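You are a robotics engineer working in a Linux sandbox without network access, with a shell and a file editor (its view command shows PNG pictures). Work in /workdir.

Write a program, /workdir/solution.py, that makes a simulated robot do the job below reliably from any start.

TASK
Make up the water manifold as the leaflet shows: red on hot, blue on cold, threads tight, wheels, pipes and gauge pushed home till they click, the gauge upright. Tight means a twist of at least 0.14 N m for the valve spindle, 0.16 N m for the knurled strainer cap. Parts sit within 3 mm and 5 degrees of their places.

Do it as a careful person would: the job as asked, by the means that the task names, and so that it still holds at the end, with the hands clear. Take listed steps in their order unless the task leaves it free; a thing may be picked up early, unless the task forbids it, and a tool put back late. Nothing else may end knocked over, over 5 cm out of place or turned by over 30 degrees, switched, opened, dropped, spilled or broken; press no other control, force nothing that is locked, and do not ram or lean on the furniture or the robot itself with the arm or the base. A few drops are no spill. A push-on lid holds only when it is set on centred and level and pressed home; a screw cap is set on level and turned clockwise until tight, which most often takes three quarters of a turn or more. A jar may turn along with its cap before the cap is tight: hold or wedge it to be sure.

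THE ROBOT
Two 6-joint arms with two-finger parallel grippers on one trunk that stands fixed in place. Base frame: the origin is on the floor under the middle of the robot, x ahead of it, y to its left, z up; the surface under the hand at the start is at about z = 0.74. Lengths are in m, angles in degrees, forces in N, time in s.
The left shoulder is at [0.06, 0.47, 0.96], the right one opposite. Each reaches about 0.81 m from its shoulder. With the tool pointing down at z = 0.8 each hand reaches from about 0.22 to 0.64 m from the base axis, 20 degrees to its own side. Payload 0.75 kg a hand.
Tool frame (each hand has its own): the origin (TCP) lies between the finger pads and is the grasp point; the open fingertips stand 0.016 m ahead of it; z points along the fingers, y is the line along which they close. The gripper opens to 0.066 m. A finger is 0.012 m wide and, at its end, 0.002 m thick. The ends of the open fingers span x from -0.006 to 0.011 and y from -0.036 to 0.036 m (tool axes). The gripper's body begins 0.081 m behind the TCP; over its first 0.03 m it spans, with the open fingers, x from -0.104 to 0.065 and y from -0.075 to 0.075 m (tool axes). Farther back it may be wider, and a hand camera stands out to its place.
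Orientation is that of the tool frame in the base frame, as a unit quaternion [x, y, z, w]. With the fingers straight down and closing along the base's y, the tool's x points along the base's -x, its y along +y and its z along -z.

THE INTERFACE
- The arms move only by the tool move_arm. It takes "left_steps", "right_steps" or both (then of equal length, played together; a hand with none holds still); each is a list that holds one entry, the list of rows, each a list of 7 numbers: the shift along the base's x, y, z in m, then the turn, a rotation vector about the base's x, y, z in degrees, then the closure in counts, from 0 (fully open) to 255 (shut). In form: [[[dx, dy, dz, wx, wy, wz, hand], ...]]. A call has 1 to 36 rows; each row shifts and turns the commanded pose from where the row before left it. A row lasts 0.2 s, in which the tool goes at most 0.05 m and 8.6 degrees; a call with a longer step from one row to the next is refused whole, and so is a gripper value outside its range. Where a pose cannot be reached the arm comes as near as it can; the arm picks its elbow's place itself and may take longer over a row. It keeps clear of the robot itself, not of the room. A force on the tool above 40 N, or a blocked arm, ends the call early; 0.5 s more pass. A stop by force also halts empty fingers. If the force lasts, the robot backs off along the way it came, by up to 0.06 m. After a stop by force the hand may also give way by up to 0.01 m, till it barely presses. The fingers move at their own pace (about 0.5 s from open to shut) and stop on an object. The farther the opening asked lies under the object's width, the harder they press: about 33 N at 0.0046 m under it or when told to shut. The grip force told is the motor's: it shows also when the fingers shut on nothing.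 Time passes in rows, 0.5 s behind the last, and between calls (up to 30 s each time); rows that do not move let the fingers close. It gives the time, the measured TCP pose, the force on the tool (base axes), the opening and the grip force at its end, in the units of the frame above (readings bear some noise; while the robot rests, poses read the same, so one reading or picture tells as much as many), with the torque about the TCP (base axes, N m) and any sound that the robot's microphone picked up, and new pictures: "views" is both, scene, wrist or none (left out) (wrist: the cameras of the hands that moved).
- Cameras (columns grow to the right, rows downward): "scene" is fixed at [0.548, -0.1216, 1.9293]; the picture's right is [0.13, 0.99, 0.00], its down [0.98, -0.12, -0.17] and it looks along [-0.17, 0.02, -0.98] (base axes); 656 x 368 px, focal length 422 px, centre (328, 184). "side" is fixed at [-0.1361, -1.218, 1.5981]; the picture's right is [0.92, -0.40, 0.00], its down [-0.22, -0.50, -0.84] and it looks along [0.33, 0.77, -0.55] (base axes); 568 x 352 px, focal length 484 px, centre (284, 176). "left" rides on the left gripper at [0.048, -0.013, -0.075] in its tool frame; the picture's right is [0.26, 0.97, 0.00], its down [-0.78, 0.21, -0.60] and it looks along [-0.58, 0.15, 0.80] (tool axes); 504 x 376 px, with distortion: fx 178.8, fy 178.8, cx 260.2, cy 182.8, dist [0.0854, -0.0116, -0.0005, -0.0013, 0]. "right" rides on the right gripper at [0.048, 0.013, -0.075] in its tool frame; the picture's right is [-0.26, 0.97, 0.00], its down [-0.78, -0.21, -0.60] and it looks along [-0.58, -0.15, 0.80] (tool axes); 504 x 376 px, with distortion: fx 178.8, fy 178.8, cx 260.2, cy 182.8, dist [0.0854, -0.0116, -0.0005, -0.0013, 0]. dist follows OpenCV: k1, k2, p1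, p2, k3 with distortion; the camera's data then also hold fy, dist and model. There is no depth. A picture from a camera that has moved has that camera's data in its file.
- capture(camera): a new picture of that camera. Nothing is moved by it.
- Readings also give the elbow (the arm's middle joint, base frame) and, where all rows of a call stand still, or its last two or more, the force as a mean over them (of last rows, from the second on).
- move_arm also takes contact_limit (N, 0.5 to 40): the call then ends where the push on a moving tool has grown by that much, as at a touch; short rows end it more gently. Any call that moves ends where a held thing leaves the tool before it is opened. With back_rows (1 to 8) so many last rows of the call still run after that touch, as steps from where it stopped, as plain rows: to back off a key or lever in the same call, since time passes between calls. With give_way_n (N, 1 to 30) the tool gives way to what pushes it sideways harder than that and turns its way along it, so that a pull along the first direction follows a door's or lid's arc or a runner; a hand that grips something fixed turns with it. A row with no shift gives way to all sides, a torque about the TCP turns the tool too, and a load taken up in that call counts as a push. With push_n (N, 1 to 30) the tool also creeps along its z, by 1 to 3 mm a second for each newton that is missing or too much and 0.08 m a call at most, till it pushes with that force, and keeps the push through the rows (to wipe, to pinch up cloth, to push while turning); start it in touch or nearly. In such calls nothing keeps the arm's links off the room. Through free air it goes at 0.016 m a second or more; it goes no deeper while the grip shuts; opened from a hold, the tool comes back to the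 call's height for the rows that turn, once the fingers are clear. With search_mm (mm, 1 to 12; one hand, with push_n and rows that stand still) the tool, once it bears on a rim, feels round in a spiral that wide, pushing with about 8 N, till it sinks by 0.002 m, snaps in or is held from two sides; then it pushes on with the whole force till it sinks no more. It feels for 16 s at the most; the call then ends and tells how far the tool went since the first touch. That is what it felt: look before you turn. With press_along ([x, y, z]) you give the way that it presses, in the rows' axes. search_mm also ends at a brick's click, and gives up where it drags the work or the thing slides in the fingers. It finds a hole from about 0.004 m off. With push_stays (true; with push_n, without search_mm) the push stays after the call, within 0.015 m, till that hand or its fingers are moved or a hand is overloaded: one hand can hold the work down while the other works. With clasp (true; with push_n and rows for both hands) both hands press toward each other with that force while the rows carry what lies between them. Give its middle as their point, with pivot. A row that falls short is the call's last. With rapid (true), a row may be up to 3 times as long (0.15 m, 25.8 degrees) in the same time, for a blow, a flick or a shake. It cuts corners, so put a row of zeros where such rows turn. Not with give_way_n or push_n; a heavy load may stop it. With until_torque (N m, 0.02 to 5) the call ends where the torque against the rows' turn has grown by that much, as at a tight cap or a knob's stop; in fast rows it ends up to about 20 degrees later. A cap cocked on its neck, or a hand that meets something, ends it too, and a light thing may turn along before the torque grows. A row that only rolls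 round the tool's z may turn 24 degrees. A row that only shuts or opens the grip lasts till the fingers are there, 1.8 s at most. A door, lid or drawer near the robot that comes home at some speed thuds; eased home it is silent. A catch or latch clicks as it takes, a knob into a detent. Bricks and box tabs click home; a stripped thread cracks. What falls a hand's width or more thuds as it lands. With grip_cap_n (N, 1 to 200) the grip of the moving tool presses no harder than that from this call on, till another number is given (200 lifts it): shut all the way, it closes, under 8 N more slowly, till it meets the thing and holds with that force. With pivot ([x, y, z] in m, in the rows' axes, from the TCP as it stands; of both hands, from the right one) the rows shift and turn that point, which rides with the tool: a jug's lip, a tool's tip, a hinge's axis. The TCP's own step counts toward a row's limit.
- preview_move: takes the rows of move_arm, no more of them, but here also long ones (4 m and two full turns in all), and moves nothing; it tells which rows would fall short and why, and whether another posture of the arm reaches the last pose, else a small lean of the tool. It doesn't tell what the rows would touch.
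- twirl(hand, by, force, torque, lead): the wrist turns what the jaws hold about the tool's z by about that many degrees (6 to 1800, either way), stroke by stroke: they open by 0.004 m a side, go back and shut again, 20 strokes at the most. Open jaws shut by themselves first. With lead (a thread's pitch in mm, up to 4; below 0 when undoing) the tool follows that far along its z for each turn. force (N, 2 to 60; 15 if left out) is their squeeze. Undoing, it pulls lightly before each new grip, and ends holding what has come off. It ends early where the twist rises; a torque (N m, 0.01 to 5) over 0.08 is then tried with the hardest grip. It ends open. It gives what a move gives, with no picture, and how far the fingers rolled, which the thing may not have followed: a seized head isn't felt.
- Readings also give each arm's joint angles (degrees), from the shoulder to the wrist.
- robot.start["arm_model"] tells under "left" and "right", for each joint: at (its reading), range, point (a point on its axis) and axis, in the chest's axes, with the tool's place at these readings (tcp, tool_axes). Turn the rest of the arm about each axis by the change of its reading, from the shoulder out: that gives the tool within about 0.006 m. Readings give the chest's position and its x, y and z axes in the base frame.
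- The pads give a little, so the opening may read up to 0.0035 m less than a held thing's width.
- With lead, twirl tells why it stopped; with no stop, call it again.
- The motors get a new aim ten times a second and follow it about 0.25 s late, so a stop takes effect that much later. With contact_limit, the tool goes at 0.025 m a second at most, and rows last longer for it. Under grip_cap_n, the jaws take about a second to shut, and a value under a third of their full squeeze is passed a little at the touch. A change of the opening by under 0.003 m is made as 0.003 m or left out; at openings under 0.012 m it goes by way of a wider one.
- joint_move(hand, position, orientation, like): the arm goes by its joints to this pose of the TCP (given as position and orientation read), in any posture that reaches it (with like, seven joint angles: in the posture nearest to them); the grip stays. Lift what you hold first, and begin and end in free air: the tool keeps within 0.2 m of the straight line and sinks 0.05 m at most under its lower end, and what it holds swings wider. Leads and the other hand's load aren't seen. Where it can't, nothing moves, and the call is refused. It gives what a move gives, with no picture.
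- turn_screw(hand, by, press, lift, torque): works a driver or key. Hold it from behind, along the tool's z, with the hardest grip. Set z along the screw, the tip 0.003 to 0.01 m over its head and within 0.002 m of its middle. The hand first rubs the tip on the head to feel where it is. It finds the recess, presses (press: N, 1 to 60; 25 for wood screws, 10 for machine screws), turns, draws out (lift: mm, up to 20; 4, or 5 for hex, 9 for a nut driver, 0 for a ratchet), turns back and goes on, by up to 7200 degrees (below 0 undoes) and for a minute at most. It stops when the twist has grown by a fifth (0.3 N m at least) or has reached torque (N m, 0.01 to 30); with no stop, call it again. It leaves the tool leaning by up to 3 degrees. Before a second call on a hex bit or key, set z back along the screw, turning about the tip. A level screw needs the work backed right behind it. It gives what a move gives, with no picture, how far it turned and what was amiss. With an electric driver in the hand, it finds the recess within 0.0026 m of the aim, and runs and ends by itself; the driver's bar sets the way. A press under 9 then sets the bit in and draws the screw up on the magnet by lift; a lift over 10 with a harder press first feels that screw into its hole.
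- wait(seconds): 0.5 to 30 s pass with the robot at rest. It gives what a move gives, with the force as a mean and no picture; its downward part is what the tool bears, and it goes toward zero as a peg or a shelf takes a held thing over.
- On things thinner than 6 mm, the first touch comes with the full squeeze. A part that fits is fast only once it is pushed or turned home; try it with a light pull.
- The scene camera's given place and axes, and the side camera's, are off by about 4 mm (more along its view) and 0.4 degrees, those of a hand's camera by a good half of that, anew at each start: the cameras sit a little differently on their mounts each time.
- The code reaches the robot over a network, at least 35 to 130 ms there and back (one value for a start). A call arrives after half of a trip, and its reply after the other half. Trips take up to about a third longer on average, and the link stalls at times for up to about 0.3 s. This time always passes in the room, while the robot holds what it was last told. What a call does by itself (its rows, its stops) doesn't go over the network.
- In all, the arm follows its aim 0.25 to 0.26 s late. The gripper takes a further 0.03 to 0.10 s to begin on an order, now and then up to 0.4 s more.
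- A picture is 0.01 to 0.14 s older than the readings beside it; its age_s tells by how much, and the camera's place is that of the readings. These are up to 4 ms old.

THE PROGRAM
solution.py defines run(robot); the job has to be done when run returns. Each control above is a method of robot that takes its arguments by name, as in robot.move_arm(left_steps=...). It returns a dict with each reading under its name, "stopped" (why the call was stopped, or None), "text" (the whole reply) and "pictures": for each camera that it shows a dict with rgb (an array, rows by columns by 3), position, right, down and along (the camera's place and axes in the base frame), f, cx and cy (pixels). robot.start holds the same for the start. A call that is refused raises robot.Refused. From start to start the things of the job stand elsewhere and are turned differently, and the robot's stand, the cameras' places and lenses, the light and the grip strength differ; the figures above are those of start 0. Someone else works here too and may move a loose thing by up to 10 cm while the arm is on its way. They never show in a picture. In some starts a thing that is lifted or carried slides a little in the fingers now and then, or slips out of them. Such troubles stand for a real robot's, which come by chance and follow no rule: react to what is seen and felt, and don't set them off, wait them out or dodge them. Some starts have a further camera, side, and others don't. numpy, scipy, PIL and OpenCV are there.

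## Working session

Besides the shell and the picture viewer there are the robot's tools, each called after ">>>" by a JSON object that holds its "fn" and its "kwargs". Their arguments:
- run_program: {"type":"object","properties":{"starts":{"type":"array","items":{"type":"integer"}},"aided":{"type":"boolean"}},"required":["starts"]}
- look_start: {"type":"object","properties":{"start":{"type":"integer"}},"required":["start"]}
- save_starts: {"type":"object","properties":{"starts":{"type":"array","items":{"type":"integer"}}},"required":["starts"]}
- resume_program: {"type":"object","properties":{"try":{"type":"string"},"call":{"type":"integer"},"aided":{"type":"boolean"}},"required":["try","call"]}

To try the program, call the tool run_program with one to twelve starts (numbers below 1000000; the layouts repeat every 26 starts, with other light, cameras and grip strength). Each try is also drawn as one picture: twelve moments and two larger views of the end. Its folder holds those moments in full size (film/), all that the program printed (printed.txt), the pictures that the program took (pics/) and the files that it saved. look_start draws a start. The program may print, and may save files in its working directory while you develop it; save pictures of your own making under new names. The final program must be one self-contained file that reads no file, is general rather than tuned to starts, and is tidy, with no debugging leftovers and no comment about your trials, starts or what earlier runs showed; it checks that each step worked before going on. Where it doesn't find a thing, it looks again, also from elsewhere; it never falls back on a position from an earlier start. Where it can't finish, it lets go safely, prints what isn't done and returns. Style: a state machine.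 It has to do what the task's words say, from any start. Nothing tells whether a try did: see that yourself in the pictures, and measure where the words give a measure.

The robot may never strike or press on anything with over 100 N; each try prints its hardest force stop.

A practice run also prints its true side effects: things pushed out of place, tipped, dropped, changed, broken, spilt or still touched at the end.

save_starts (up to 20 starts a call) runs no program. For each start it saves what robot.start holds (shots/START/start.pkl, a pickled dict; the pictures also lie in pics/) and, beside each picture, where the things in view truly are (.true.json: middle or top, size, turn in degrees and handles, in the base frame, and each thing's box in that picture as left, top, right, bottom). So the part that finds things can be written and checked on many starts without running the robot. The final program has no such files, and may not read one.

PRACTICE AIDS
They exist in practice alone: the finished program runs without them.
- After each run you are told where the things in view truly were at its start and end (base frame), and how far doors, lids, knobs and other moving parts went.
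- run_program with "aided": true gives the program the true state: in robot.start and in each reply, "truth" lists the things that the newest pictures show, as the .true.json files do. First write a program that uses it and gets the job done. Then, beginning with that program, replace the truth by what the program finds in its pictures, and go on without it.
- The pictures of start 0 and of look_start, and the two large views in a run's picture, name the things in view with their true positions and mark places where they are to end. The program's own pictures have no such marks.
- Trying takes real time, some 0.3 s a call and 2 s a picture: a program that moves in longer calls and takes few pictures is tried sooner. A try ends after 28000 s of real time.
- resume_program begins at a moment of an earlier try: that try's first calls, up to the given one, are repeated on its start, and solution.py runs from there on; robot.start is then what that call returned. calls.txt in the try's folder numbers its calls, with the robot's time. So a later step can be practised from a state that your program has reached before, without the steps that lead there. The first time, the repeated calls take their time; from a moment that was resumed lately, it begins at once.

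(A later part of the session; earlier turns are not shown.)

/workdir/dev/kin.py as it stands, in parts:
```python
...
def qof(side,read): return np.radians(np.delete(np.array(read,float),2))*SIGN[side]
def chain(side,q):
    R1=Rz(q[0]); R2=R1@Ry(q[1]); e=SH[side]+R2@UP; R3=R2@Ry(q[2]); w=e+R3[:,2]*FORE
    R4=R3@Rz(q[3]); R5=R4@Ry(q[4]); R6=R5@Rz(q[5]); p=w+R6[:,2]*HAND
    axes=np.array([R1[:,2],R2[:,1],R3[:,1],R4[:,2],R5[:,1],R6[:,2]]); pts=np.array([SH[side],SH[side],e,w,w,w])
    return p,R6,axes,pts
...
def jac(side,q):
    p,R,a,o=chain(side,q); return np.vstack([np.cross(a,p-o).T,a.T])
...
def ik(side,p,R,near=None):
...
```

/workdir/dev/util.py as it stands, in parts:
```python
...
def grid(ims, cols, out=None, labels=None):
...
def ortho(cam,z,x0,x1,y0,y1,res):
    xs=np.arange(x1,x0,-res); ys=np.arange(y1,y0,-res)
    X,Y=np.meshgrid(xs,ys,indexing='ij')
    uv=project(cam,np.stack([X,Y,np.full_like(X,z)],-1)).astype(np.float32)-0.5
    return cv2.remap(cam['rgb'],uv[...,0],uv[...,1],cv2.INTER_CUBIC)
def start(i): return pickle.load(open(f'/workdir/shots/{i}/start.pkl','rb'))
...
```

```bash
cd /workdir/dev; cat > fr2.py <<'E'
import pickle,numpy as np
from kin import *
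np.set_printoptions(precision=3,suppress=True,linewidth=200)
L=pickle.load(open('../runs/006_start0/log.pkl','rb'))
side='right'
rows=[]
good=True
for i,l in enumerate(L):
    r=l['r']
    if r['stopped']: good=False
    if l['tag']=='jm': good=True
    if l['tag'] in('push',): good=False
    if not good: continue
    q=qof(side,r[side+'_joint angles'])
    # refine q from pose
    q2=ik(side,r[side+'_position'],Rot.from_quat(r[side+'_orientation']).as_matrix(),q)
    qc=ik(side,l['p'],l['R'],q)
    if qc is None: continue
    W=np.r_[r.get(side+'_mean force',r[side+'_ft_force']),r[side+'_ft_torque']]
    tau=jac(side,q).T@W
    rows.append((i,l['tag'],q,q-qc,tau,l.get('d')))
Q=np.array([r[2] for r in rows]);E=np.array([r[3] for r in rows]);T=np.array([r[4] for r in rows])
def grav(q):
    s2=np.sin(q[:,1]);c2=np.cos(q[:,1]); s23=np.sin(q[:,1]+q[:,2])
    hz=np.array([chain(side,x)[1][:,2] for x in q]); a=np.array([chain(side,x)[2] for x in q])
    return s2,c2,s23,hz,a
s2,c2,s23,hz,a=grav(Q)
g=np.array([0,0,-1.])
ht=np.einsum('nij,nj->ni',a,np.cross(hz,g))
for j in range(6):
    m=np.ones(len(Q),bool)
    if j in(3,5): m=np.abs(Q[:,4])>0.3
    cols={0:[],1:[s2,c2,s23,ht[:,1]],2:[s23,ht[:,2]],3:[ht[:,3]],4:[ht[:,4]],5:[]}[j]
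    A=np.c_[(T[:,j],np.ones(len(Q)),*cols)][m]
    x,*_=np.linalg.lstsq(A,E[m,j],rcond=None)
    print(j,'kp',1/x[0],'coef deg',np.degrees(x[1:]),'res deg',np.degrees(np.std(A@x-E[m,j])))
print('friction')
D=np.array([r[5] if r[5] is not None else np.zeros(6) for r in rows]); m=np.abs(D).sum(1)>0
for j in range(6):
    print(j,'tau*d',np.mean(T[m,j]*D[m,j]),np.std(T[m,j]*D[m,j]),'mean',np.mean(T[m,j]), 'e*d',np.degrees(np.mean(E[m,j]*D[m,j])))
for j in (1,2):
    G={1:np.c_[s2,c2,s23,ht[:,1]],2:np.c_[s23,ht[:,2]]}[j][m]
    A=np.c_[G,D[m,j],G*D[m,j][:,None]]
    x,*_=np.linalg.lstsq(A,E[m,j],rcond=None); print(j,np.degrees(x),np.degrees(np.std(A@x-E[m,j])))
    A=np.c_[G,D[m,j]]
    x,*_=np.linalg.lstsq(A,E[m,j],rcond=None); print(j,np.degrees(x),np.degrees(np.std(A@x-E[m,j])))
for r in rows[-30:]:
    print(r[1],np.degrees(r[2]).round(0),np.degrees(r[3]).round(2),r[4].round(2),r[5])
E
python fr2.py
```

```text
0 kp 489.11237271834375 coef deg [0.034] res deg 0.15307893315390203
1 kp 185.03912167481877 coef deg [-0.175  0.306  0.331  0.934 -0.04 ] res deg 0.8622805811535683
2 kp 414.79450302477215 coef deg [-0.294  0.648  0.034] res deg 0.21862684935254076
3 kp 297.50985985448904 coef deg [-0.026  0.83 ] res deg 0.2652269500403488
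4 kp -13541.020268000719 coef deg [-0.006  0.745] res deg 0.3040755899410324
5 kp 72.06147532311846 coef deg [-0.04] res deg 0.3669011466749109
friction
0 tau*d -0.1002700493223228 0.36535206969236944 mean 0.0023316673399812584 e*d -0.12375000000000105
1 tau*d -0.8718646835940724 1.3813583570744004 mean 0.45789984064440603 e*d -1.065000000000002
2 tau*d -2.417815130702969 1.109159362084259 mean 0.11597260458222694 e*d -0.38125000000000064
3 tau*d -0.05325210750300167 0.17761615107704093 mean 0.0010955968007222163 e*d -0.11625000000000027
4 tau*d -0.37202441758261584 1.6844343893467209 mean -0.10279467904015463 e*d -0.25249999999999745
5 tau*d -0.014558103682137585 0.040737173209742884 mean 0.0035299023941607133 e*d -0.16500000000000126
1 [ 0.996 -0.066  1.09   0.093  0.514 -0.472 -0.631 -0.923 -0.184] 0.13975548559561832
1 [ 1.084  0.144  0.86   0.074 -1.071] 0.18394869692020205
2 [ 0.335  0.186 -0.322 -0.027 -0.16 ] 0.20736180365315537
2 [ 0.338  0.188 -0.376] 0.21078369426535587
jm [ 49.   8. 103.  -4.  77. -13.] [-0.21  0.09  0.68 -0.02 -0.18  0.36] [-0.07  0.47  2.81 -0.    1.44 -0.01] None
dq [ 47.   6. 105.  -6.  75. -16.] [ 0.09  2.09  0.08  0.18  0.12 -0.04] [ 0.42  0.   -3.31  0.11 -1.98  0.04] [-1. -1.  1. -1. -1. -1.]
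dq [ 49.   8. 104.  -4.  77. -14.] [-0.31  0.09  0.78  0.08 -0.38 -0.34] [-0.24  0.63  3.26 -0.05  1.59 -0.01] [ 1.  1. -1.  1.  1.  1.]
jm [ 33.  16. 100. -22.  40.  24.] [ 0.14  0.23  0.62  0.61  0.71 -0.64] [-0.45  0.75  3.38  0.32  2.03  0.04] None
dq [ 34.  19.  98. -20.  42.  22.] [-0.06 -0.07  1.02 -0.19 -0.09  0.16] [-0.61  0.71  3.42  0.16  1.76 -0.01] [ 1.  1. -1.  1.  1. -1.]
dq [ 33.  18. 100. -22.  40.  24.] [ 0.04  2.33 -0.18  0.71  0.41 -0.74] [ 0.8   0.29 -3.39 -0.08 -2.    0.05] [-1. -1.  1. -1. -1.  1.]
jm [ -5.  24.  85.   2.  60. -48.] [ 0.32  0.26  0.81 -0.46 -0.2   0.59] [ 0.34  1.31  3.98  0.    2.19 -0.  ] None
dq [ -3.  28.  86.  -0.  57. -46.] [ 0.02  0.36 -0.19 -0.06  0.5  -0.21] [-0.16 -1.51 -1.05 -0.12  0.03 -0.05] [ 1.  1.  1. -1. -1.  1.]
dq [ -5.  26.  85.   2.  59. -48.] [ 0.32  2.26  1.41 -0.46 -0.7   0.49] [ 0.23  2.81  1.7  -0.01 -0.07  0.01] [-1. -1. -1.  1.  1. -1.]
jm [37. 23. 85. -1. 72. 28.] [-0.24  2.47  0.5   0.28 -0.27 -0.55] [-0.16  1.83 -0.   -0.04 -1.06 -0.01] None
dq [36. 20. 87. -4. 69. 31.] [ 0.26  2.57 -0.1  -0.02  0.23 -0.25] [ 0.39 -0.31 -3.88  0.07 -2.49 -0.03] [-1. -1.  1. -1. -1.  1.]
dq [37. 21. 85. -1. 72. 28.] [-0.14  0.27  0.6   0.08 -0.07  0.05] [-0.25  1.06  3.82 -0.09  2.11  0.03] [ 1.  1. -1.  1.  1. -1.]
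jm [ 36.  50.  46.  24.  63. -10.] [ 0.18  0.34  0.77 -0.52  0.49  0.42] [ 1.51  1.2   3.4  -0.14  3.15 -0.05] None
dq [ 34.  49.  47.  21.  66. -13.] [ 0.08  3.24 -0.13  0.08  0.19  0.12] [-1.2  -0.12 -3.46  0.12 -3.68  0.04] [-1. -1.  1. -1.  1. -1.]
dq [ 36.  50.  46.  24.  63. -10.] [-0.02  0.34  0.67 -0.32  0.69 -0.08] [ 1.29  1.58  4.18 -0.29  3.76 -0.04] [ 1.  1. -1.  1. -1.  1.]
jm [ 36.   6. 119.  -1.  36.  -6.] [ 0.04  2.14 -0.34  0.15  0.55 -0.13] [ 0.28 -0.06 -3.44  0.09 -1.76  0.01] None
dq [ 38.   7. 121.  -5.  39.  -9.] [ 0.04  0.04 -0.24 -0.15  0.15  0.37] [-0.36 -1.38 -1.27 -0.05 -0.5   0.08] [ 1.  1.  1. -1.  1. -1.]
dq [ 36.   6. 120.  -1.  36.  -6.] [-0.06  1.74  0.76  0.05  0.35 -0.33] [0.06 2.27 1.53 0.07 0.44 0.02] [-1. -1. -1.  1. -1.  1.]
jm [ 59.  13. 113. -45.  22.  98.] [-0.07  0.16  0.67  0.22  0.51 -0.07] [-0.82 -0.65  2.13  0.17  1.4   0.02] None
dq [ 61.  17. 114. -48.  19. 101.] [-0.17  0.16 -0.03  0.22  0.31  0.03] [ 0.16 -1.91 -1.8  -0.12 -0.23  0.06] [ 1.  1.  1. -1. -1.  1.]
dq [ 59.  15. 113. -45.  21.  97.] [ 0.03  2.16  0.97  0.12 -0.59 -0.17] [ 0.06  3.01  2.12  0.21  0.16 -0.03] [-1. -1. -1.  1.  1. -1.]
jm [-0. 17. 94. -0. 68. 46.] [ 0.11  0.2   0.77 -0.07 -0.29 -0.07] [ 0.15  0.97  3.48  0.02  1.81 -0.01] None
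dq [ 2. 15. 95.  2. 65. 44.] [ 0.01  2.3  -0.13 -0.37  0.41  0.53] [-0.17  0.09 -3.24 -0.07 -2.14 -0.01] [ 1. -1.  1.  1. -1. -1.]
dq [-0. 17. 94. -0. 68. 46.] [ 0.21  0.1   0.77  0.13 -0.09  0.03] [ 0.11  0.91  3.61  0.07  1.91 -0.03] [-1.  1. -1. -1.  1.  1.]
jm [-19.  -6. 127.  30.  32. -83.] [ 0.17  1.83 -0.29 -0.48  0.55  0.56] [-0.03 -0.09 -3.27  0.31 -1.4  -0.06] None
dq [-21.  -5. 126.  27.  28. -86.] [ 0.07 -0.07  0.81 -0.08  0.35  0.46] [ 0.31  0.35  2.84 -0.08  1.57  0.11] [-1.  1. -1. -1. -1. -1.]
dq [-20.  -7. 127.  30.  31. -84.] [-0.13  1.73  0.01 -0.28  0.05 -0.14] [-0.78  0.59 -2.44  0.13 -1.72  0.02] [ 1. -1.  1.  1.  1.  1.]
jm [44. 14. 98. -2. 64. 23.] [-0.21  0.02  0.96  0.17 -0.28 -0.39] [-0.23  0.92  3.37 -0.03  1.72 -0.01] None
dq [47. 13. 95. -5. 67. 20.] [-0.01  2.42  0.56  0.17  0.12  0.01] [-0.11  2.31  1.52  0.08 -0.2   0.05] [ 1. -1. -1. -1.  1. -1.]
dq [45. 14. 97. -2. 64. 23.] [ 0.09  0.02  0.16 -0.13  0.12 -0.29] [ 0.17 -1.66 -1.5  -0.07 -0.12 -0.05] [-1.  1.  1.  1. -1.  1.]
```

```bash
cd /workdir/dev; cat util.py edge.py mani.py; ls ../v | head -80; python -c "
import json;print(json.load(open('../shots/0/pics/000_scene.true.json')))" | head -c 3500
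```

```text
import numpy as np, cv2, pickle, json, glob, os
from PIL import Image, ImageDraw
def up(path, out, s=3, box=None):
    im=Image.open(path).convert('RGB')
    if box: im=im.crop(box)
    im=im.resize((int(im.width*s),int(im.height*s)),Image.LANCZOS); im.save(out)
def grid(ims, cols, out=None, labels=None):
    ims=[Image.fromarray(i) if isinstance(i,np.ndarray) else (Image.open(i).convert('RGB') if isinstance(i,str) else i) for i in ims]
    w=max(i.width for i in ims); h=max(i.height for i in ims)
    rows=(len(ims)+cols-1)//cols
    G=Image.new('RGB',(w*cols,h*rows))
    d=ImageDraw.Draw(G)
    for k,i in enumerate(ims):
        G.paste(i,((k%cols)*w,(k//cols)*h))
        if labels: d.text(((k%cols)*w+3,(k//cols)*h+3),str(labels[k]),fill=(255,255,0))
    if out: G.save(out)
    return G
def project(cam,P):
    P=np.asarray(P,float)
    d=P-np.array(cam['position'])
    x=d@np.array(cam['right']); y=d@np.array(cam['down']); z=d@np.array(cam['along'])
    x=x/z; y=y/z
    if 'dist' in cam:
        k1,k2,p1,p2,k3=cam['dist']; r2=x*x+y*y; g=1+k1*r2+k2*r2*r2+k3*r2**3
        x,y=x*g+2*p1*x*y+p2*(r2+2*x*x), y*g+p1*(r2+2*y*y)+2*p2*x*y
    return np.stack([cam['f']*x+cam['cx'],cam.get('fy',cam['f'])*y+cam['cy']],-1)
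def ortho(cam,z,x0,x1,y0,y1,res):
    xs=np.arange(x1,x0,-res); ys=np.arange(y1,y0,-res)
    X,Y=np.meshgrid(xs,ys,indexing='ij')
    uv=project(cam,np.stack([X,Y,np.full_like(X,z)],-1)).astype(np.float32)-0.5
    return cv2.remap(cam['rgb'],uv[...,0],uv[...,1],cv2.INTER_CUBIC)
def start(i): return pickle.load(open(f'/workdir/shots/{i}/start.pkl','rb'))
def loadpic(path):
    c=json.load(open(path.replace('.png','.json'))); c={k:(np.array(v) if isinstance(v,list) else v) for k,v in c.items()}
    c['rgb']=np.array(Image.open(path).convert('RGB')); return c
def truth(i):
    th={}
    for f in glob.glob(f'/workdir/shots/{i}/pics/*.true.json'):
        for t in json.load(open(f))['things']:
            th[(t['name'],tuple(t['centre']))]=t
    return list(th.values())
import numpy as np, cv2
from kin import *
class Cam:
    def __init__(s,pic,p=None,R=None):
        s.p=np.array(pic['position'],float) if p is None else p
        s.R=rm(rv(np.array([pic['right'],pic['down'],pic['along']],float).T)) if R is None else R
        s.f=pic['f']; s.c=np.array([pic['cx'],pic['cy']])-0.5; s.k=np.array(pic.get('dist',np.zeros(5)),float); s.rgb=pic['rgb']; s.pic=pic
    def moved(s,p,R): return Cam(s.pic,p,R)
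    def lens(s,Q):
        z=np.maximum(Q[...,2],1e-3); x=Q[...,0]/z; y=Q[...,1]/z; k1,k2,p1,p2,_=s.k
        r2=np.minimum(x*x+y*y,4.0); g=1+k1*r2+k2*r2*r2
        return np.stack([x*g+2*p1*x*y+p2*(r2+2*x*x),y*g+p1*(r2+2*y*y)+2*p2*x*y],-1)*s.f+s.c
    def px(s,P): return s.lens((np.asarray(P)-s.p)@s.R)
def frame(axis):
    return {'z':np.eye(3),'-x':np.array([[0,0,-1],[0,1,0],[1,0,0.]]),'y':np.array([[1,0,0],[0,0,1],[0,-1,0.]])}[axis]
class Solid:
    def __init__(s,base,A,h,r=None,poly=None,bore=None,rings=(),n=24,tag='',rim=None):
        s.rim=rim or r
        s.base=np.array(base,float); s.A=A; s.h=h; s.r=r; s.bore=bore; s.rings=rings; s.n=n; s.tag=tag
        s.poly=np.array(poly,float) if poly is not None else None
    def planes(s):
        if s.poly is None:
            a=np.arange(16)*np.pi/8; N=np.c_[np.cos(a),np.sin(a)]; d=np.full(16,s.r*0.98)
        else:
            e=np.roll(s.poly,-1,0)-s.poly; N=np.c_[e[:,1],-e[:,0]]; N/=np.linalg.norm(N,axis=1)[:,None]; d=(N*s.poly).sum(1)
        N=np.vstack([np.c_[N,np.zeros(len(N))],[0,0,1],[0,0,-1]]); d=np.r_[d,s.h,0]
        N=N@s.A.T; return N,d+N@s.base
    def samples(s,eye,step=0.004,counts=None):
        P=[];T=[];K=[]
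        def line(a,b,kind,m):
            t=(np.arange(m)+0.5)/m; P.append(a+t[:,None]*(b-a)); T.append(np.tile((b-a)/np.linalg.norm(b-a),(m,1))); K.extend([kind]*m)
        def circle(r,z,kind):
            a=(np.arange(s.n)+0.5)*2*np.pi/s.n; P.append(np.c_[r*np.cos(a),r*np.sin(a),np.full(s.n,z)]); T.append(np.c_[-np.sin(a),np.cos(a),0*a]); K.extend([kind]*s.n)
        if s.poly is None:
            circle(s.r,0,'foot'); circle(s.rim,s.h,'rim')
            if s.bore: circle(s.bore,s.h,'bore')
            e=(eye-s.base)@s.A; a0=np.arctan2(e[1],e[0]); da=np.arccos(min(1,s.r/np.hypot(e[0],e[1])))
            for a in (a0-da,a0+da):
                line(np.array([s.r*np.cos(a),s.r*np.sin(a),0]),np.array([s.r*np.cos(a),s.r*np.sin(a),s.h]),'side',counts[0])
        else:
            for i,(a,b) in enumerate(zip(s.poly,np.roll(s.poly,-1,0))):
                line(np.r_[a,0],np.r_[a,s.h],'side',counts[0]); line(np.r_[a,0],np.r_[b,0],'foot',counts[1+i]); line(np.r_[a,s.h],np.r_[b,s.h],'rim',counts[1+i])
        return np.vstack(P)@s.A.T+s.base,np.vstack(T)@s.A.T,[s.tag+':'+k for k in K]
    def counts(s,step=0.005):
        c=[max(1,int(s.h/step))]
        if s.poly is not None: c+=[max(1,int(np.linalg.norm(b-a)/step)) for a,b in zip(s.poly,np.roll(s.poly,-1,0))]
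        return c
def hidden(P,eye,solids,eps=0.0003):
    hid=np.zeros(len(P),bool); D=P-eye
    for s in solids:
        N,d=s.planes(); num=d-eps-N@eye; den=D@N.T
        with np.errstate(divide='ignore',invalid='ignore'): t=num/den
        lo=np.where(den<0,t,0).max(1); hi=np.where(den>0,t,1).min(1)
        hid|=np.minimum(hi,1)>np.maximum(lo,0)
    return hid
def ngon(n,r,ph=0): a=np.radians(ph)+np.arange(n)*2*np.pi/n; return np.c_[r*np.cos(a),r*np.sin(a)]
def rect(x0,x1,y0,y1): return np.array([[x0,y0],[x1,y0],[x1,y1],[x0,y1]])
def gather(solids,eye,counts=None):
    counts=counts or [s.counts() for s in solids]
    S=[s.samples(eye,counts=c) for s,c in zip(solids,counts)]
    return np.vstack([a[0] for a in S]),np.vstack([a[1] for a in S]),np.array(sum([a[2] for a in S],[])),counts
def strength(img,uv,n,R,step=0.5):
    t=np.arange(-R-0.5,R+0.5+1e-6,step); tan=np.c_[-n[:,1],n[:,0]]; prof=0
    for o in (-1,0,1):
        pts=(uv[:,None,:]+o*0.8*tan[:,None,:]+t[None,:,None]*n[:,None,:]).astype(np.float32)
        prof=prof+cv2.remap(img,pts[...,0],pts[...,1],cv2.INTER_CUBIC,borderMode=cv2.BORDER_REPLICATE)/3
    k=int(round(1/step)); return t[:-k]+0.5,np.linalg.norm(prof[:,k:]-prof[:,:-k],axis=2)
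def draw(cam,P,s=3,col=(0,255,0),im=None):
    if im is None: im=cv2.resize(cam.rgb,None,fx=s,fy=s,interpolation=cv2.INTER_CUBIC)
    for u in cam.px(P):
        if np.abs(u).max()<2000: cv2.circle(im,tuple(int(x) for x in np.round(((u+0.5)*s-0.5)*8)),8,col,-1,cv2.LINE_AA,3)
    return im
from edge import *
G0={'y1': 0.0, 'y2': -65, 'y3': -145.0, 'y4': -210, 'yg': -277, 'ys': -345, 'zb': 45, 'rb': 15,'rb2':14.5, 'hb': 77.4, 'bb': 10.49, 'rg': 11,'rg2':10.6, 'hg': 76.96, 'bg': 6.9, 'rs': 20,'rs2':19.8, 'hs': 88.72, 'fs': 23.52, 'bs': 12.3, 'ro': 12.41,'ro2':12.2, 'xo': 45.77, 'bo': 7.97, 'af': 16.3, 'px0': -34.98, 'px1': 43.47, 'py0': -379.05, 'py1': 49.42, 'pz': 2.76, 'h0': -97, 'h1': 29, 'c1': -116,
 'rr':13,'xr0':39,'xr1':42,'k1':-32.5,'k2':-177.5,'k3':-302,'kw':6,'kx':19,'kz':37,'pr':17.5,'pt':7,'l0':-33,'l1':-20,'lw':19,'ly1':-32.5,'ly2':-177.5}
def manifold(g,o):
    g={k:v/1000 for k,v in g.items()}; o=np.array(o,float); S=[]
    for k in ('y1','y2','y3','y4'):
        S.append(Solid(o+[0,g[k],g['zb']],frame('z'),g['hb']-g['zb'],g['rb'],bore=g['bb'],tag='boss',rim=g['rb2']))
        S.append(Solid(o+[0,g[k],g['zb']],frame('-x'),g['xo'],g['ro'],bore=g['bo'],tag='out',rim=g['ro2']))
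        S.append(Solid(o+[-g['xr0'],g[k],g['zb']],frame('-x'),g['xr1']-g['xr0'],g['rr'],tag='ring'))
    S.append(Solid(o+[0,g['yg'],g['zb']],frame('z'),g['hg']-g['zb'],g['rg'],bore=g['bg'],tag='gb',n=16,rim=g['rg2']))
    S.append(Solid(o+[0,g['ys'],g['fs']],frame('z'),g['hs']-g['fs'],g['rs'],bore=g['bs'],tag='sb',n=32,rim=g['rs2']))
    oc=ngon(8,g['af'])
    S.append(Solid(o+[0,g['h0'],g['zb']],frame('y'),g['h1']-g['h0'],poly=oc,tag='bar'))
    S.append(Solid(o+[0,g['ys'],g['zb']],frame('y'),g['c1']-g['ys'],poly=oc,tag='bar'))
    for k in ('h1','c1'): S.append(Solid(o+[0,g[k]-0.002,g['zb']],frame('y'),g['pt']+0.002,poly=ngon(6,g['pr']),tag='plug'))
    for k in ('k1','k2','k3'): S.append(Solid(o+[0,g[k],g['pz']],frame('z'),g['kz']-g['pz'],poly=rect(-g['kx'],g['kx'],-g['kw'],g['kw']),tag='leg'))
    for k in ('ly1','ly2'): S.append(Solid(o+[0,g[k],g['pz']],frame('z'),0.0002,poly=rect(g['l0'],g['l1'],-g['lw'],g['lw']),tag='label'))
    S.append(Solid(o,frame('z'),g['pz'],poly=rect(g['px0'],g['px1'],g['py0'],g['py1']),tag='plate'))
    return S
a.png
b.png
c.png
g0.png
g1.png
g2.png
{'time_s': 0.0, 'things': [{'name': 'mesh strainer', 'centre': [0.333, -0.505, 0.787], 'size': [0.023, 0.023, 0.055], 'yaw': -75.0, 'tilt': 0, 'foot_top_z': [0.76, 0.815], 'box': [173, 189, 188, 200]}, {'name': 'valve spindle', 'centre': [0.387, -0.593, 0.752], 'size': [0.028, 0.024, 0.046], 'yaw': -112.0, 'tilt': 90, 'foot_top_z': [0.74, 0.764], 'box': [149, 212, 160, 229]}, {'name': 'red handwheel', 'centre': [0.399, 0.068, 0.751], 'size': [0.038, 0.038, 0.022], 'yaw': 72.0, 'tilt': 0, 'foot_top_z': [0.74, 0.762], 'box': [383, 187, 397, 201]}, {'name': 'red pipe tail', 'centre': [0.337, 0.187, 0.754], 'size': [0.021, 0.021, 0.106], 'yaw': -90.0, 'tilt': 90, 'foot_top_z': [0.742, 0.766], 'box':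 [422, 148, 435, 186]}, {'name': 'valve spindle', 'centre': [0.333, -0.313, 0.752], 'size': [0.028, 0.024, 0.046], 'yaw': -141.0, 'tilt': 90, 'foot_top_z': [0.74, 0.764], 'box': [245, 181, 259, 196]}, {'name': 'red handwheel', 'centre': [0.605, 0.26, 0.751], 'size': [0.038, 0.038, 0.022], 'yaw': -49.0, 'tilt': 0, 'foot_top_z': [0.74, 0.762], 'box': [464, 252, 479, 266]}, {'name': 'red pipe tail', 'centre': [0.337, 0.281, 0.754], 'size': [0.021, 0.021, 0.106], 'yaw': -90.0, 'tilt': 90, 'foot_top_z': [0.742, 0.766], 'box': [458, 156, 468, 181]}, {'name': 'valve spindle', 'centre': [0.345, -0.228, 0.752], 'size': [0.028, 0.024, 0.046], 'yaw': 23.0, 'tilt': 90, 'foot_top_z': [0.74, 0.764], 'box': [276, 182, 292, 193]}, {'name': 'blue handwheel', 'centre': [0.608, -0.023, 0.751], 'size': [0.038, 0.038, 0.022], 'yaw': -150.0, 'tilt': 0, 'foot_top_z': [0.74, 0.762], 'box': [362, 267, 376, 281]}, {'name': 'blue pipe tail', 'centre': [0.337, 0.137, 0.754], 'size': [0.021, 0.021, 0.106], 'yaw': -90.0, 'tilt': 90, 'foot_top_z': [0.742, 0.766], 'box': [405, 150, 417, 188]}, {'name': 'valve spindle', 'centre': [0.401, -0.144, 0.752], 'size': [0.028, 0.024, 0.046], 'yaw': 178.0, 'tilt': 90, 'foot_top_z': [0.74, 0.764], 'box': [307, 200, 324, 209]}, {'name': 'blue handwheel', 'centre': [0.424, -0.002, 0.751], 'size': [0.038, 0.038, 0.022], 'yaw': 32.0, 'tilt': 0, 'foot_top_z': [0.74, 0.762], 'box': [360, 199, 374, 212]}, {'name': 'blue pipe tail', 'centre': [0.337, 0.235, 0.754], 'size': [0.021, 0.021, 0.106], 'yaw': -90.0, 'tilt': 90, 'foot_top_z': [0.742, 0.766], 'box': [439, 146, 451, 184]}, {'name': 'knurled strainer cap', 'centre': [0.433, -0.487, 0.773], 'size': [0.04, 0.04, 0.026], 'yaw': -116.0, 'tilt': 0, 'foot_top_z': [0.76, 0.786], 'box': [183, 223, 200, 239]}, {'name': 'pressure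 gauge', 'centre': [0.281, -0.08, 0.763], 'size': [0.05, 0.05, 0.046], 'yaw': 68.0, 'tilt': 0, 'foot_top_z': [0.74, 0.786], 'box': [323, 152, 342, 167]}]}
```

View /workdir/start0/pics/000_scene.png

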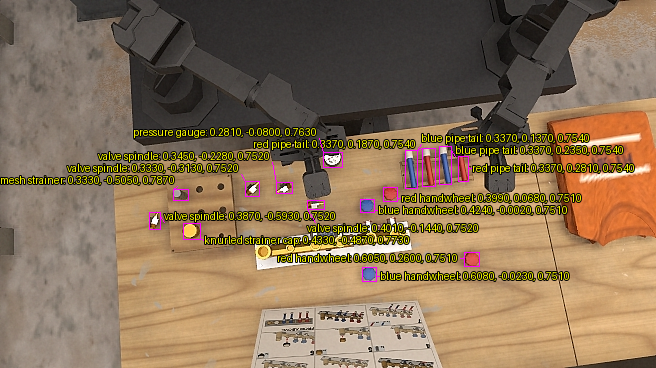

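```bash
cd /workdir/dev; ls ../runs/004_start0/pics/*.png | wc -l; python -c "
from util import *
fs=sorted(glob.glob('../runs/004_start0/pics/*.png'))
fs=[f for f in fs if 'left' in f or 'right' in f]
print(len(fs))
grid([Image.open(f).convert('RGB').resize((336,250)) for f in fs[:30]],6,'../v/a.png',[os.path.basename(f) for f in fs])
ims=[]
for i in range(0,26,2):
    c=start(i)['pictures']['scene']; ims.append(ortho(c,0.75,0.2,0.85,-0.7,0.6,0.0025))
grid(ims[:12],3,'../v/b.png',list(range(0,26,2)))
"
```

```text
26
23
```

View /workdir/v/a.png

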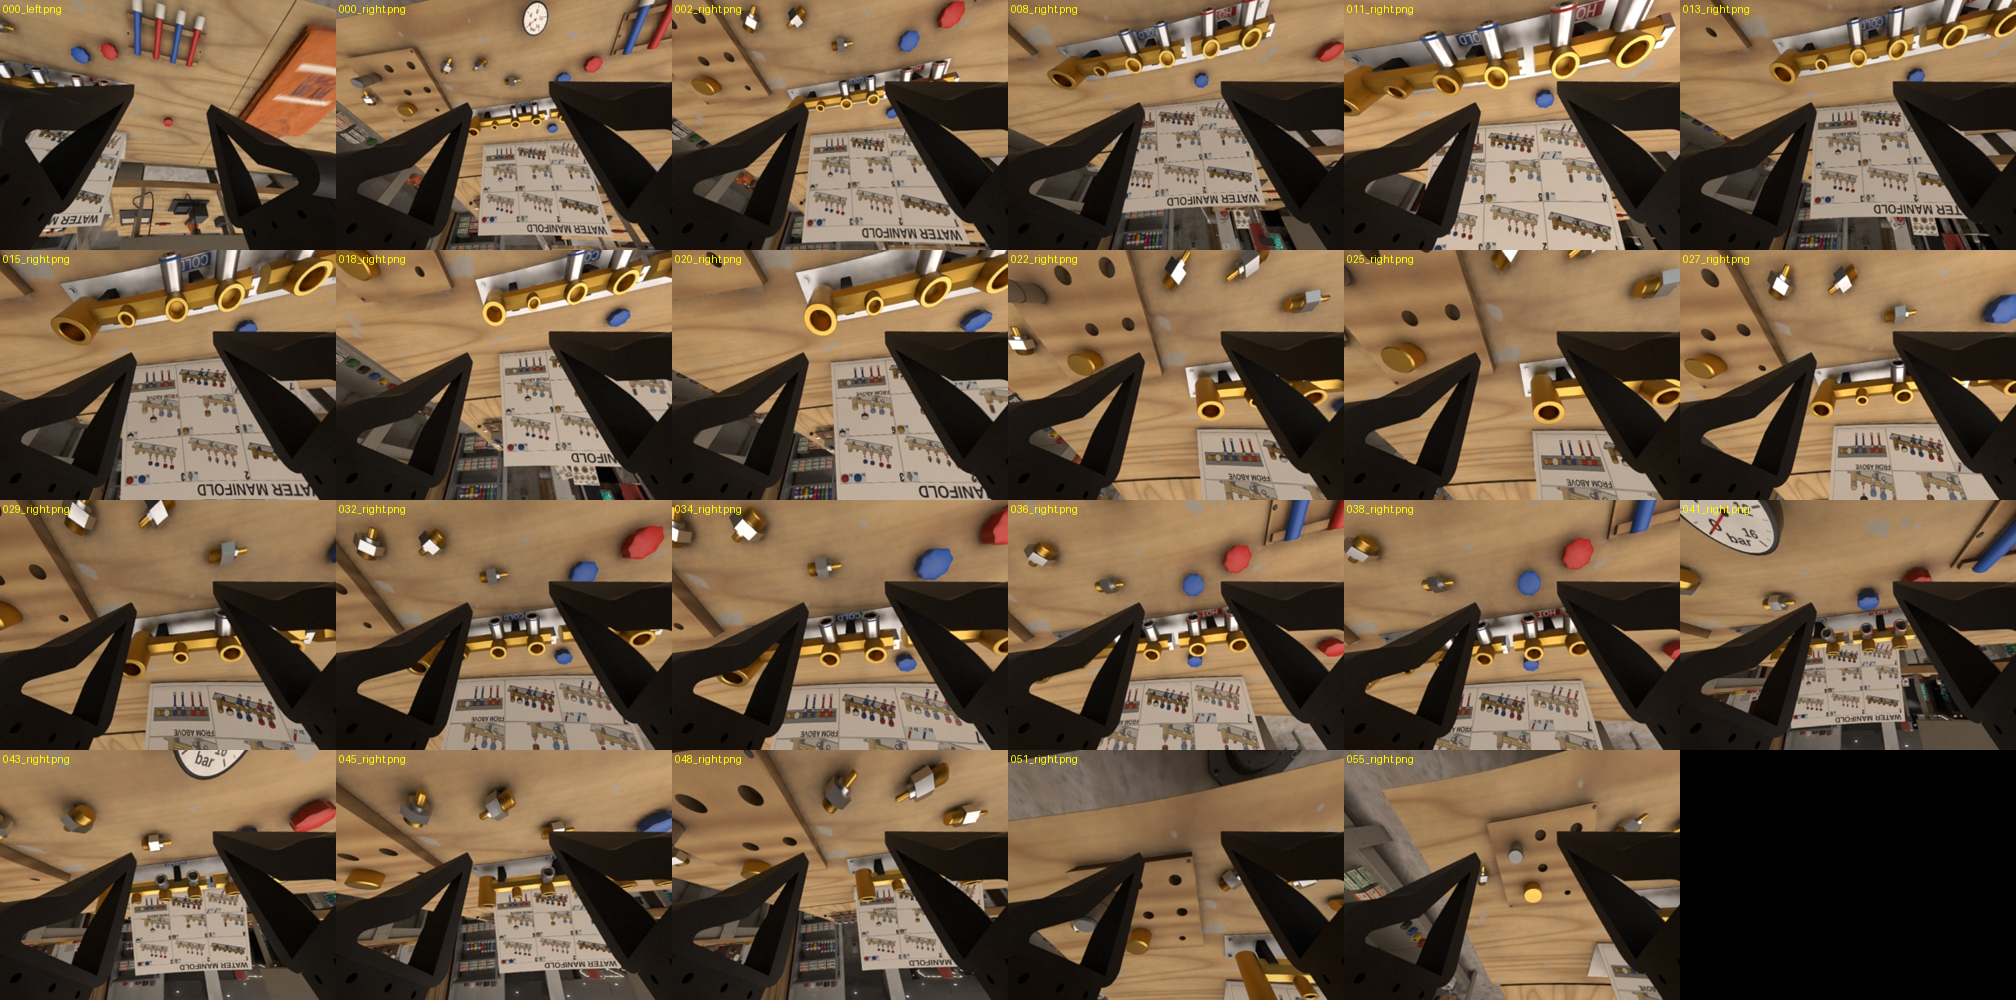

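View /workdir/v/b.png

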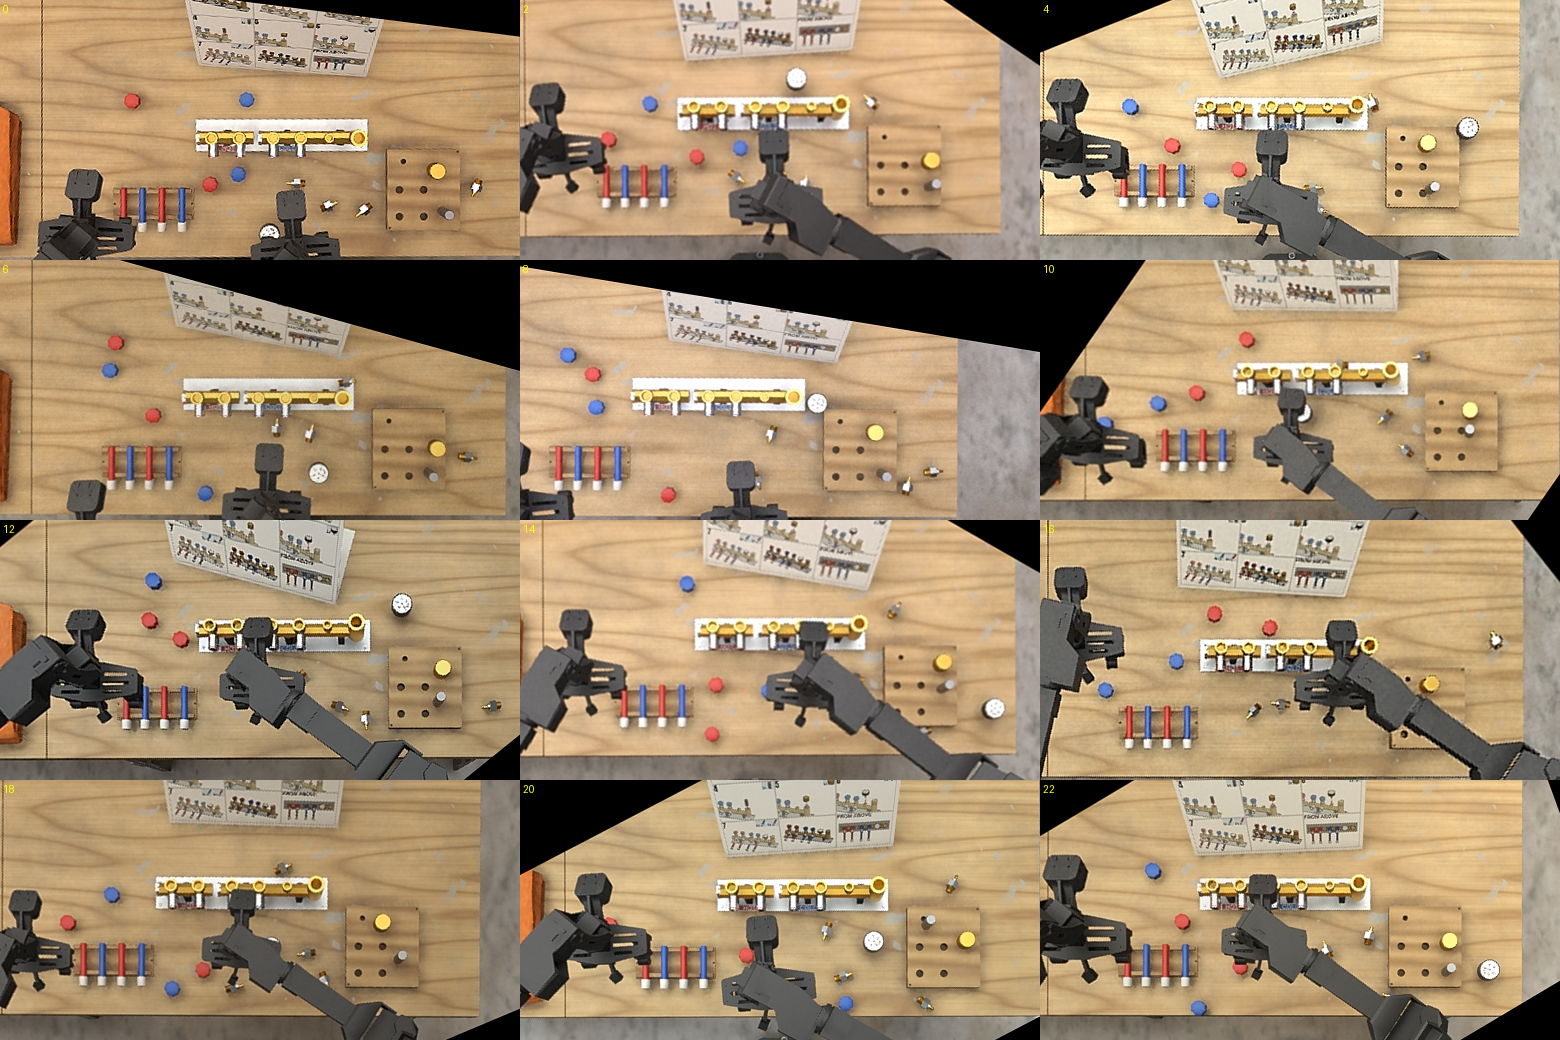

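```bash
cd /workdir/dev; cat > fr3.py <<'E'
exec(open('fr2.py').read().split('def grav')[0])
W=np.array([np.r_[L[r[0]]['r'].get(side+'_mean force',L[r[0]]['r'][side+'_ft_force']),L[r[0]]['r'][side+'_ft_torque']] for r in rows])
J=np.array([jac(side,q) for q in Q])
D=np.array([r[5] if r[5] is not None else np.zeros(6) for r in rows]); m=np.array([r[0]>75 for r in rows])
TF=np.einsum('nij,ni->nj',J[:,:3],W[:,:3]); TT=np.einsum('nij,ni->nj',J[:,3:],W[:,3:])
s2=np.sin(Q[:,1]+0.196); s23=np.sin(Q[:,1]+Q[:,2]); ht=np.array([chain(side,q)[2]@np.cross(chain(side,q)[1][:,2],[0,0,-1]) for q in Q])
from scipy.optimize import least_squares
def sag(x):
    S=np.zeros_like(E); S[:,1]=x[0]*s2+x[1]*s23+x[2]*ht[:,1]; S[:,2]=x[3]*s23+x[4]*ht[:,2]; S[:,3]=x[5]*ht[:,3]; S[:,4]=x[5]*ht[:,4]; return np.radians(S)
def model(x,kind):
    tau=(E-sag(x[6:]))*x[:6]; out=[]
    for j,t in zip(J,tau):
        if kind==0: out.append(np.r_[np.linalg.pinv(j[:3].T)@t,np.linalg.pinv(j[3:,3:].T,0.1)@t[3:]])
        if kind==1: out.append(np.r_[np.linalg.pinv(j[:3,:3].T)@t[:3],np.linalg.pinv(j[3:,3:].T,0.1)@t[3:]])
        if kind>=2:
            s=np.r_[1,1,1,x[12],x[12],x[12]]; A=j*s[:,None]; out.append(np.linalg.solve(A@A.T+x[13]**2*np.eye(6),A@t)*s)
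    return np.array(out)
for kind in (0,1,2):
    f=lambda x:((model(x,kind)-W)*[1,1,1,20,20,20])[m].ravel()
    r=least_squares(f,[120,120,120,20,40,10,1,1,0,0.3,0.2,0,0.3,0.05]); e=r.fun.reshape(-1,6)
    print(kind,r.x,e.std(0),(W[m]*[1,1,1,20,20,20]).std(0))
for j in range(6):
    print(j,'TF*d',np.mean((TF[:,j]*D[:,j])[np.abs(D).sum(1)>0]),np.std((TF[:,j]*D[:,j])[np.abs(D).sum(1)>0]),'TT*d',np.mean((TT[:,j]*D[:,j])[np.abs(D).sum(1)>0]),np.std((TT[:,j]*D[:,j])[np.abs(D).sum(1)>0]))
E
python fr3.py
```

```text
0 [ 27.075  90.057 339.949   4.484  34.927  -0.728   0.621   0.588   0.378   0.277   0.185   0.243   0.3     0.05 ] [4.148 3.462 2.799 2.061 2.755 1.126] [8.128 5.849 3.051 3.089 4.3   1.811]
1 [ 38.497  77.729 172.723   4.361  33.301  -0.686   0.999   0.266   0.729   0.195   0.278   0.221   0.3     0.05 ] [3.427 3.013 3.676 2.046 2.756 1.134] [8.128 5.849 3.051 3.089 4.3   1.811]
2 [    -7.471     11.458     58.993      5.652     25.367      0.409      1.531      0.199      0.701     -0.021      0.796      0.09  134798.724      0.179] [7.319 5.387 2.715 2.325 3.699 1.735] [8.128 5.849 3.051 3.089 4.3   1.811]
0 TF*d -0.10464504932232277 0.3672223093263944 TT*d 0.004375000000000001 0.0829735462361348
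1 TF*d -0.8911929419388368 1.439258937009977 TT*d 0.019328258344764385 0.2492616318904793
2 TF*d -2.42921618793699 1.1458284935170684 TT*d 0.01140105723402084 0.24974979198648664
3 TF*d 0.0025072166295467976 0.1720577163216241 TT*d -0.05575932413254847 0.03423788864081973
4 TF*d -0.12579576531334385 1.7111919272735823 TT*d -0.24622865226927187 0.095475962369106
5 TF*d 8.103775964618723e-19 1.691602386313367e-16 TT*d -0.014558103682137589 0.040737173209742863
```

```bash
cd /workdir/dev; cat > fr4.py <<'E'
exec(open('fr3.py').read().split('def model')[0])
md=np.abs(D).sum(1)>0
for name,back in (('tcp',0),('mid',0.1),('wrist',HAND)):
    TT=[]
    for q,w in zip(Q,W):
        p,R,a,o=chain(side,q); p=p-R[:,2]*back
        TT.append(np.cross(a,p-o)@w[:3]+a@w[3:]*(0 if name=='x' else 1))
    TT=np.array(TT)
    print(name,np.mean((TT*D)[md],0),np.std((TT*D)[md],0))
# friction torques assumed constant: fit F as LS solution
def mod(x,kind):
    out=[]
    for j,d,q,a,b in zip(J[md],D[md],Q[md],s2[md],s23[md]):
        t=-d*(x[:6]+np.r_[0,x[6]*a+x[7]*b,x[8]*b,0,0,0])
        if kind==0: out.append(np.linalg.pinv(j[:3].T)@t)
        if kind==1: out.append(np.linalg.pinv(j[:3,:3].T)@t[:3])
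        if kind==2: out.append(np.linalg.solve(j@j.T+x[9]**2*np.eye(6),j@t)[:3])
    return np.array(out)
for kind in (0,1,2):
    r=least_squares(lambda x:(mod(x,kind)-W[md,:3]).ravel(),[.3,1,1,.1,.2,.05,0,0,0,0.05]); print(kind,r.x,r.fun.reshape(-1,3).std(0))
E
python fr4.py
```

```text
tcp [-0.1   -0.872 -2.418 -0.053 -0.372 -0.015] [0.365 1.381 1.109 0.178 1.684 0.041]
mid [-0.123 -1.36  -1.805 -0.055 -0.309 -0.015] [0.204 0.822 0.556 0.095 0.83  0.041]
wrist [-0.146 -1.846 -1.194 -0.056 -0.246 -0.015] [0.09  0.638 0.276 0.034 0.095 0.041]
0 [  0.159  -1.119  -9.788   0.054   0.327 -16.939   1.638   2.604  13.883   0.05 ] [2.423 2.121 2.547]
1 [ 0.144  1.595 -0.577 -4.304  0.866  0.441  1.635 -0.721  2.36   0.05 ] [1.604 1.538 3.236]
2 [ 0.162  0.064  1.776  0.049  0.254  0.026  0.854  1.638 -0.474  0.046] [0.844 0.815 0.413]
```

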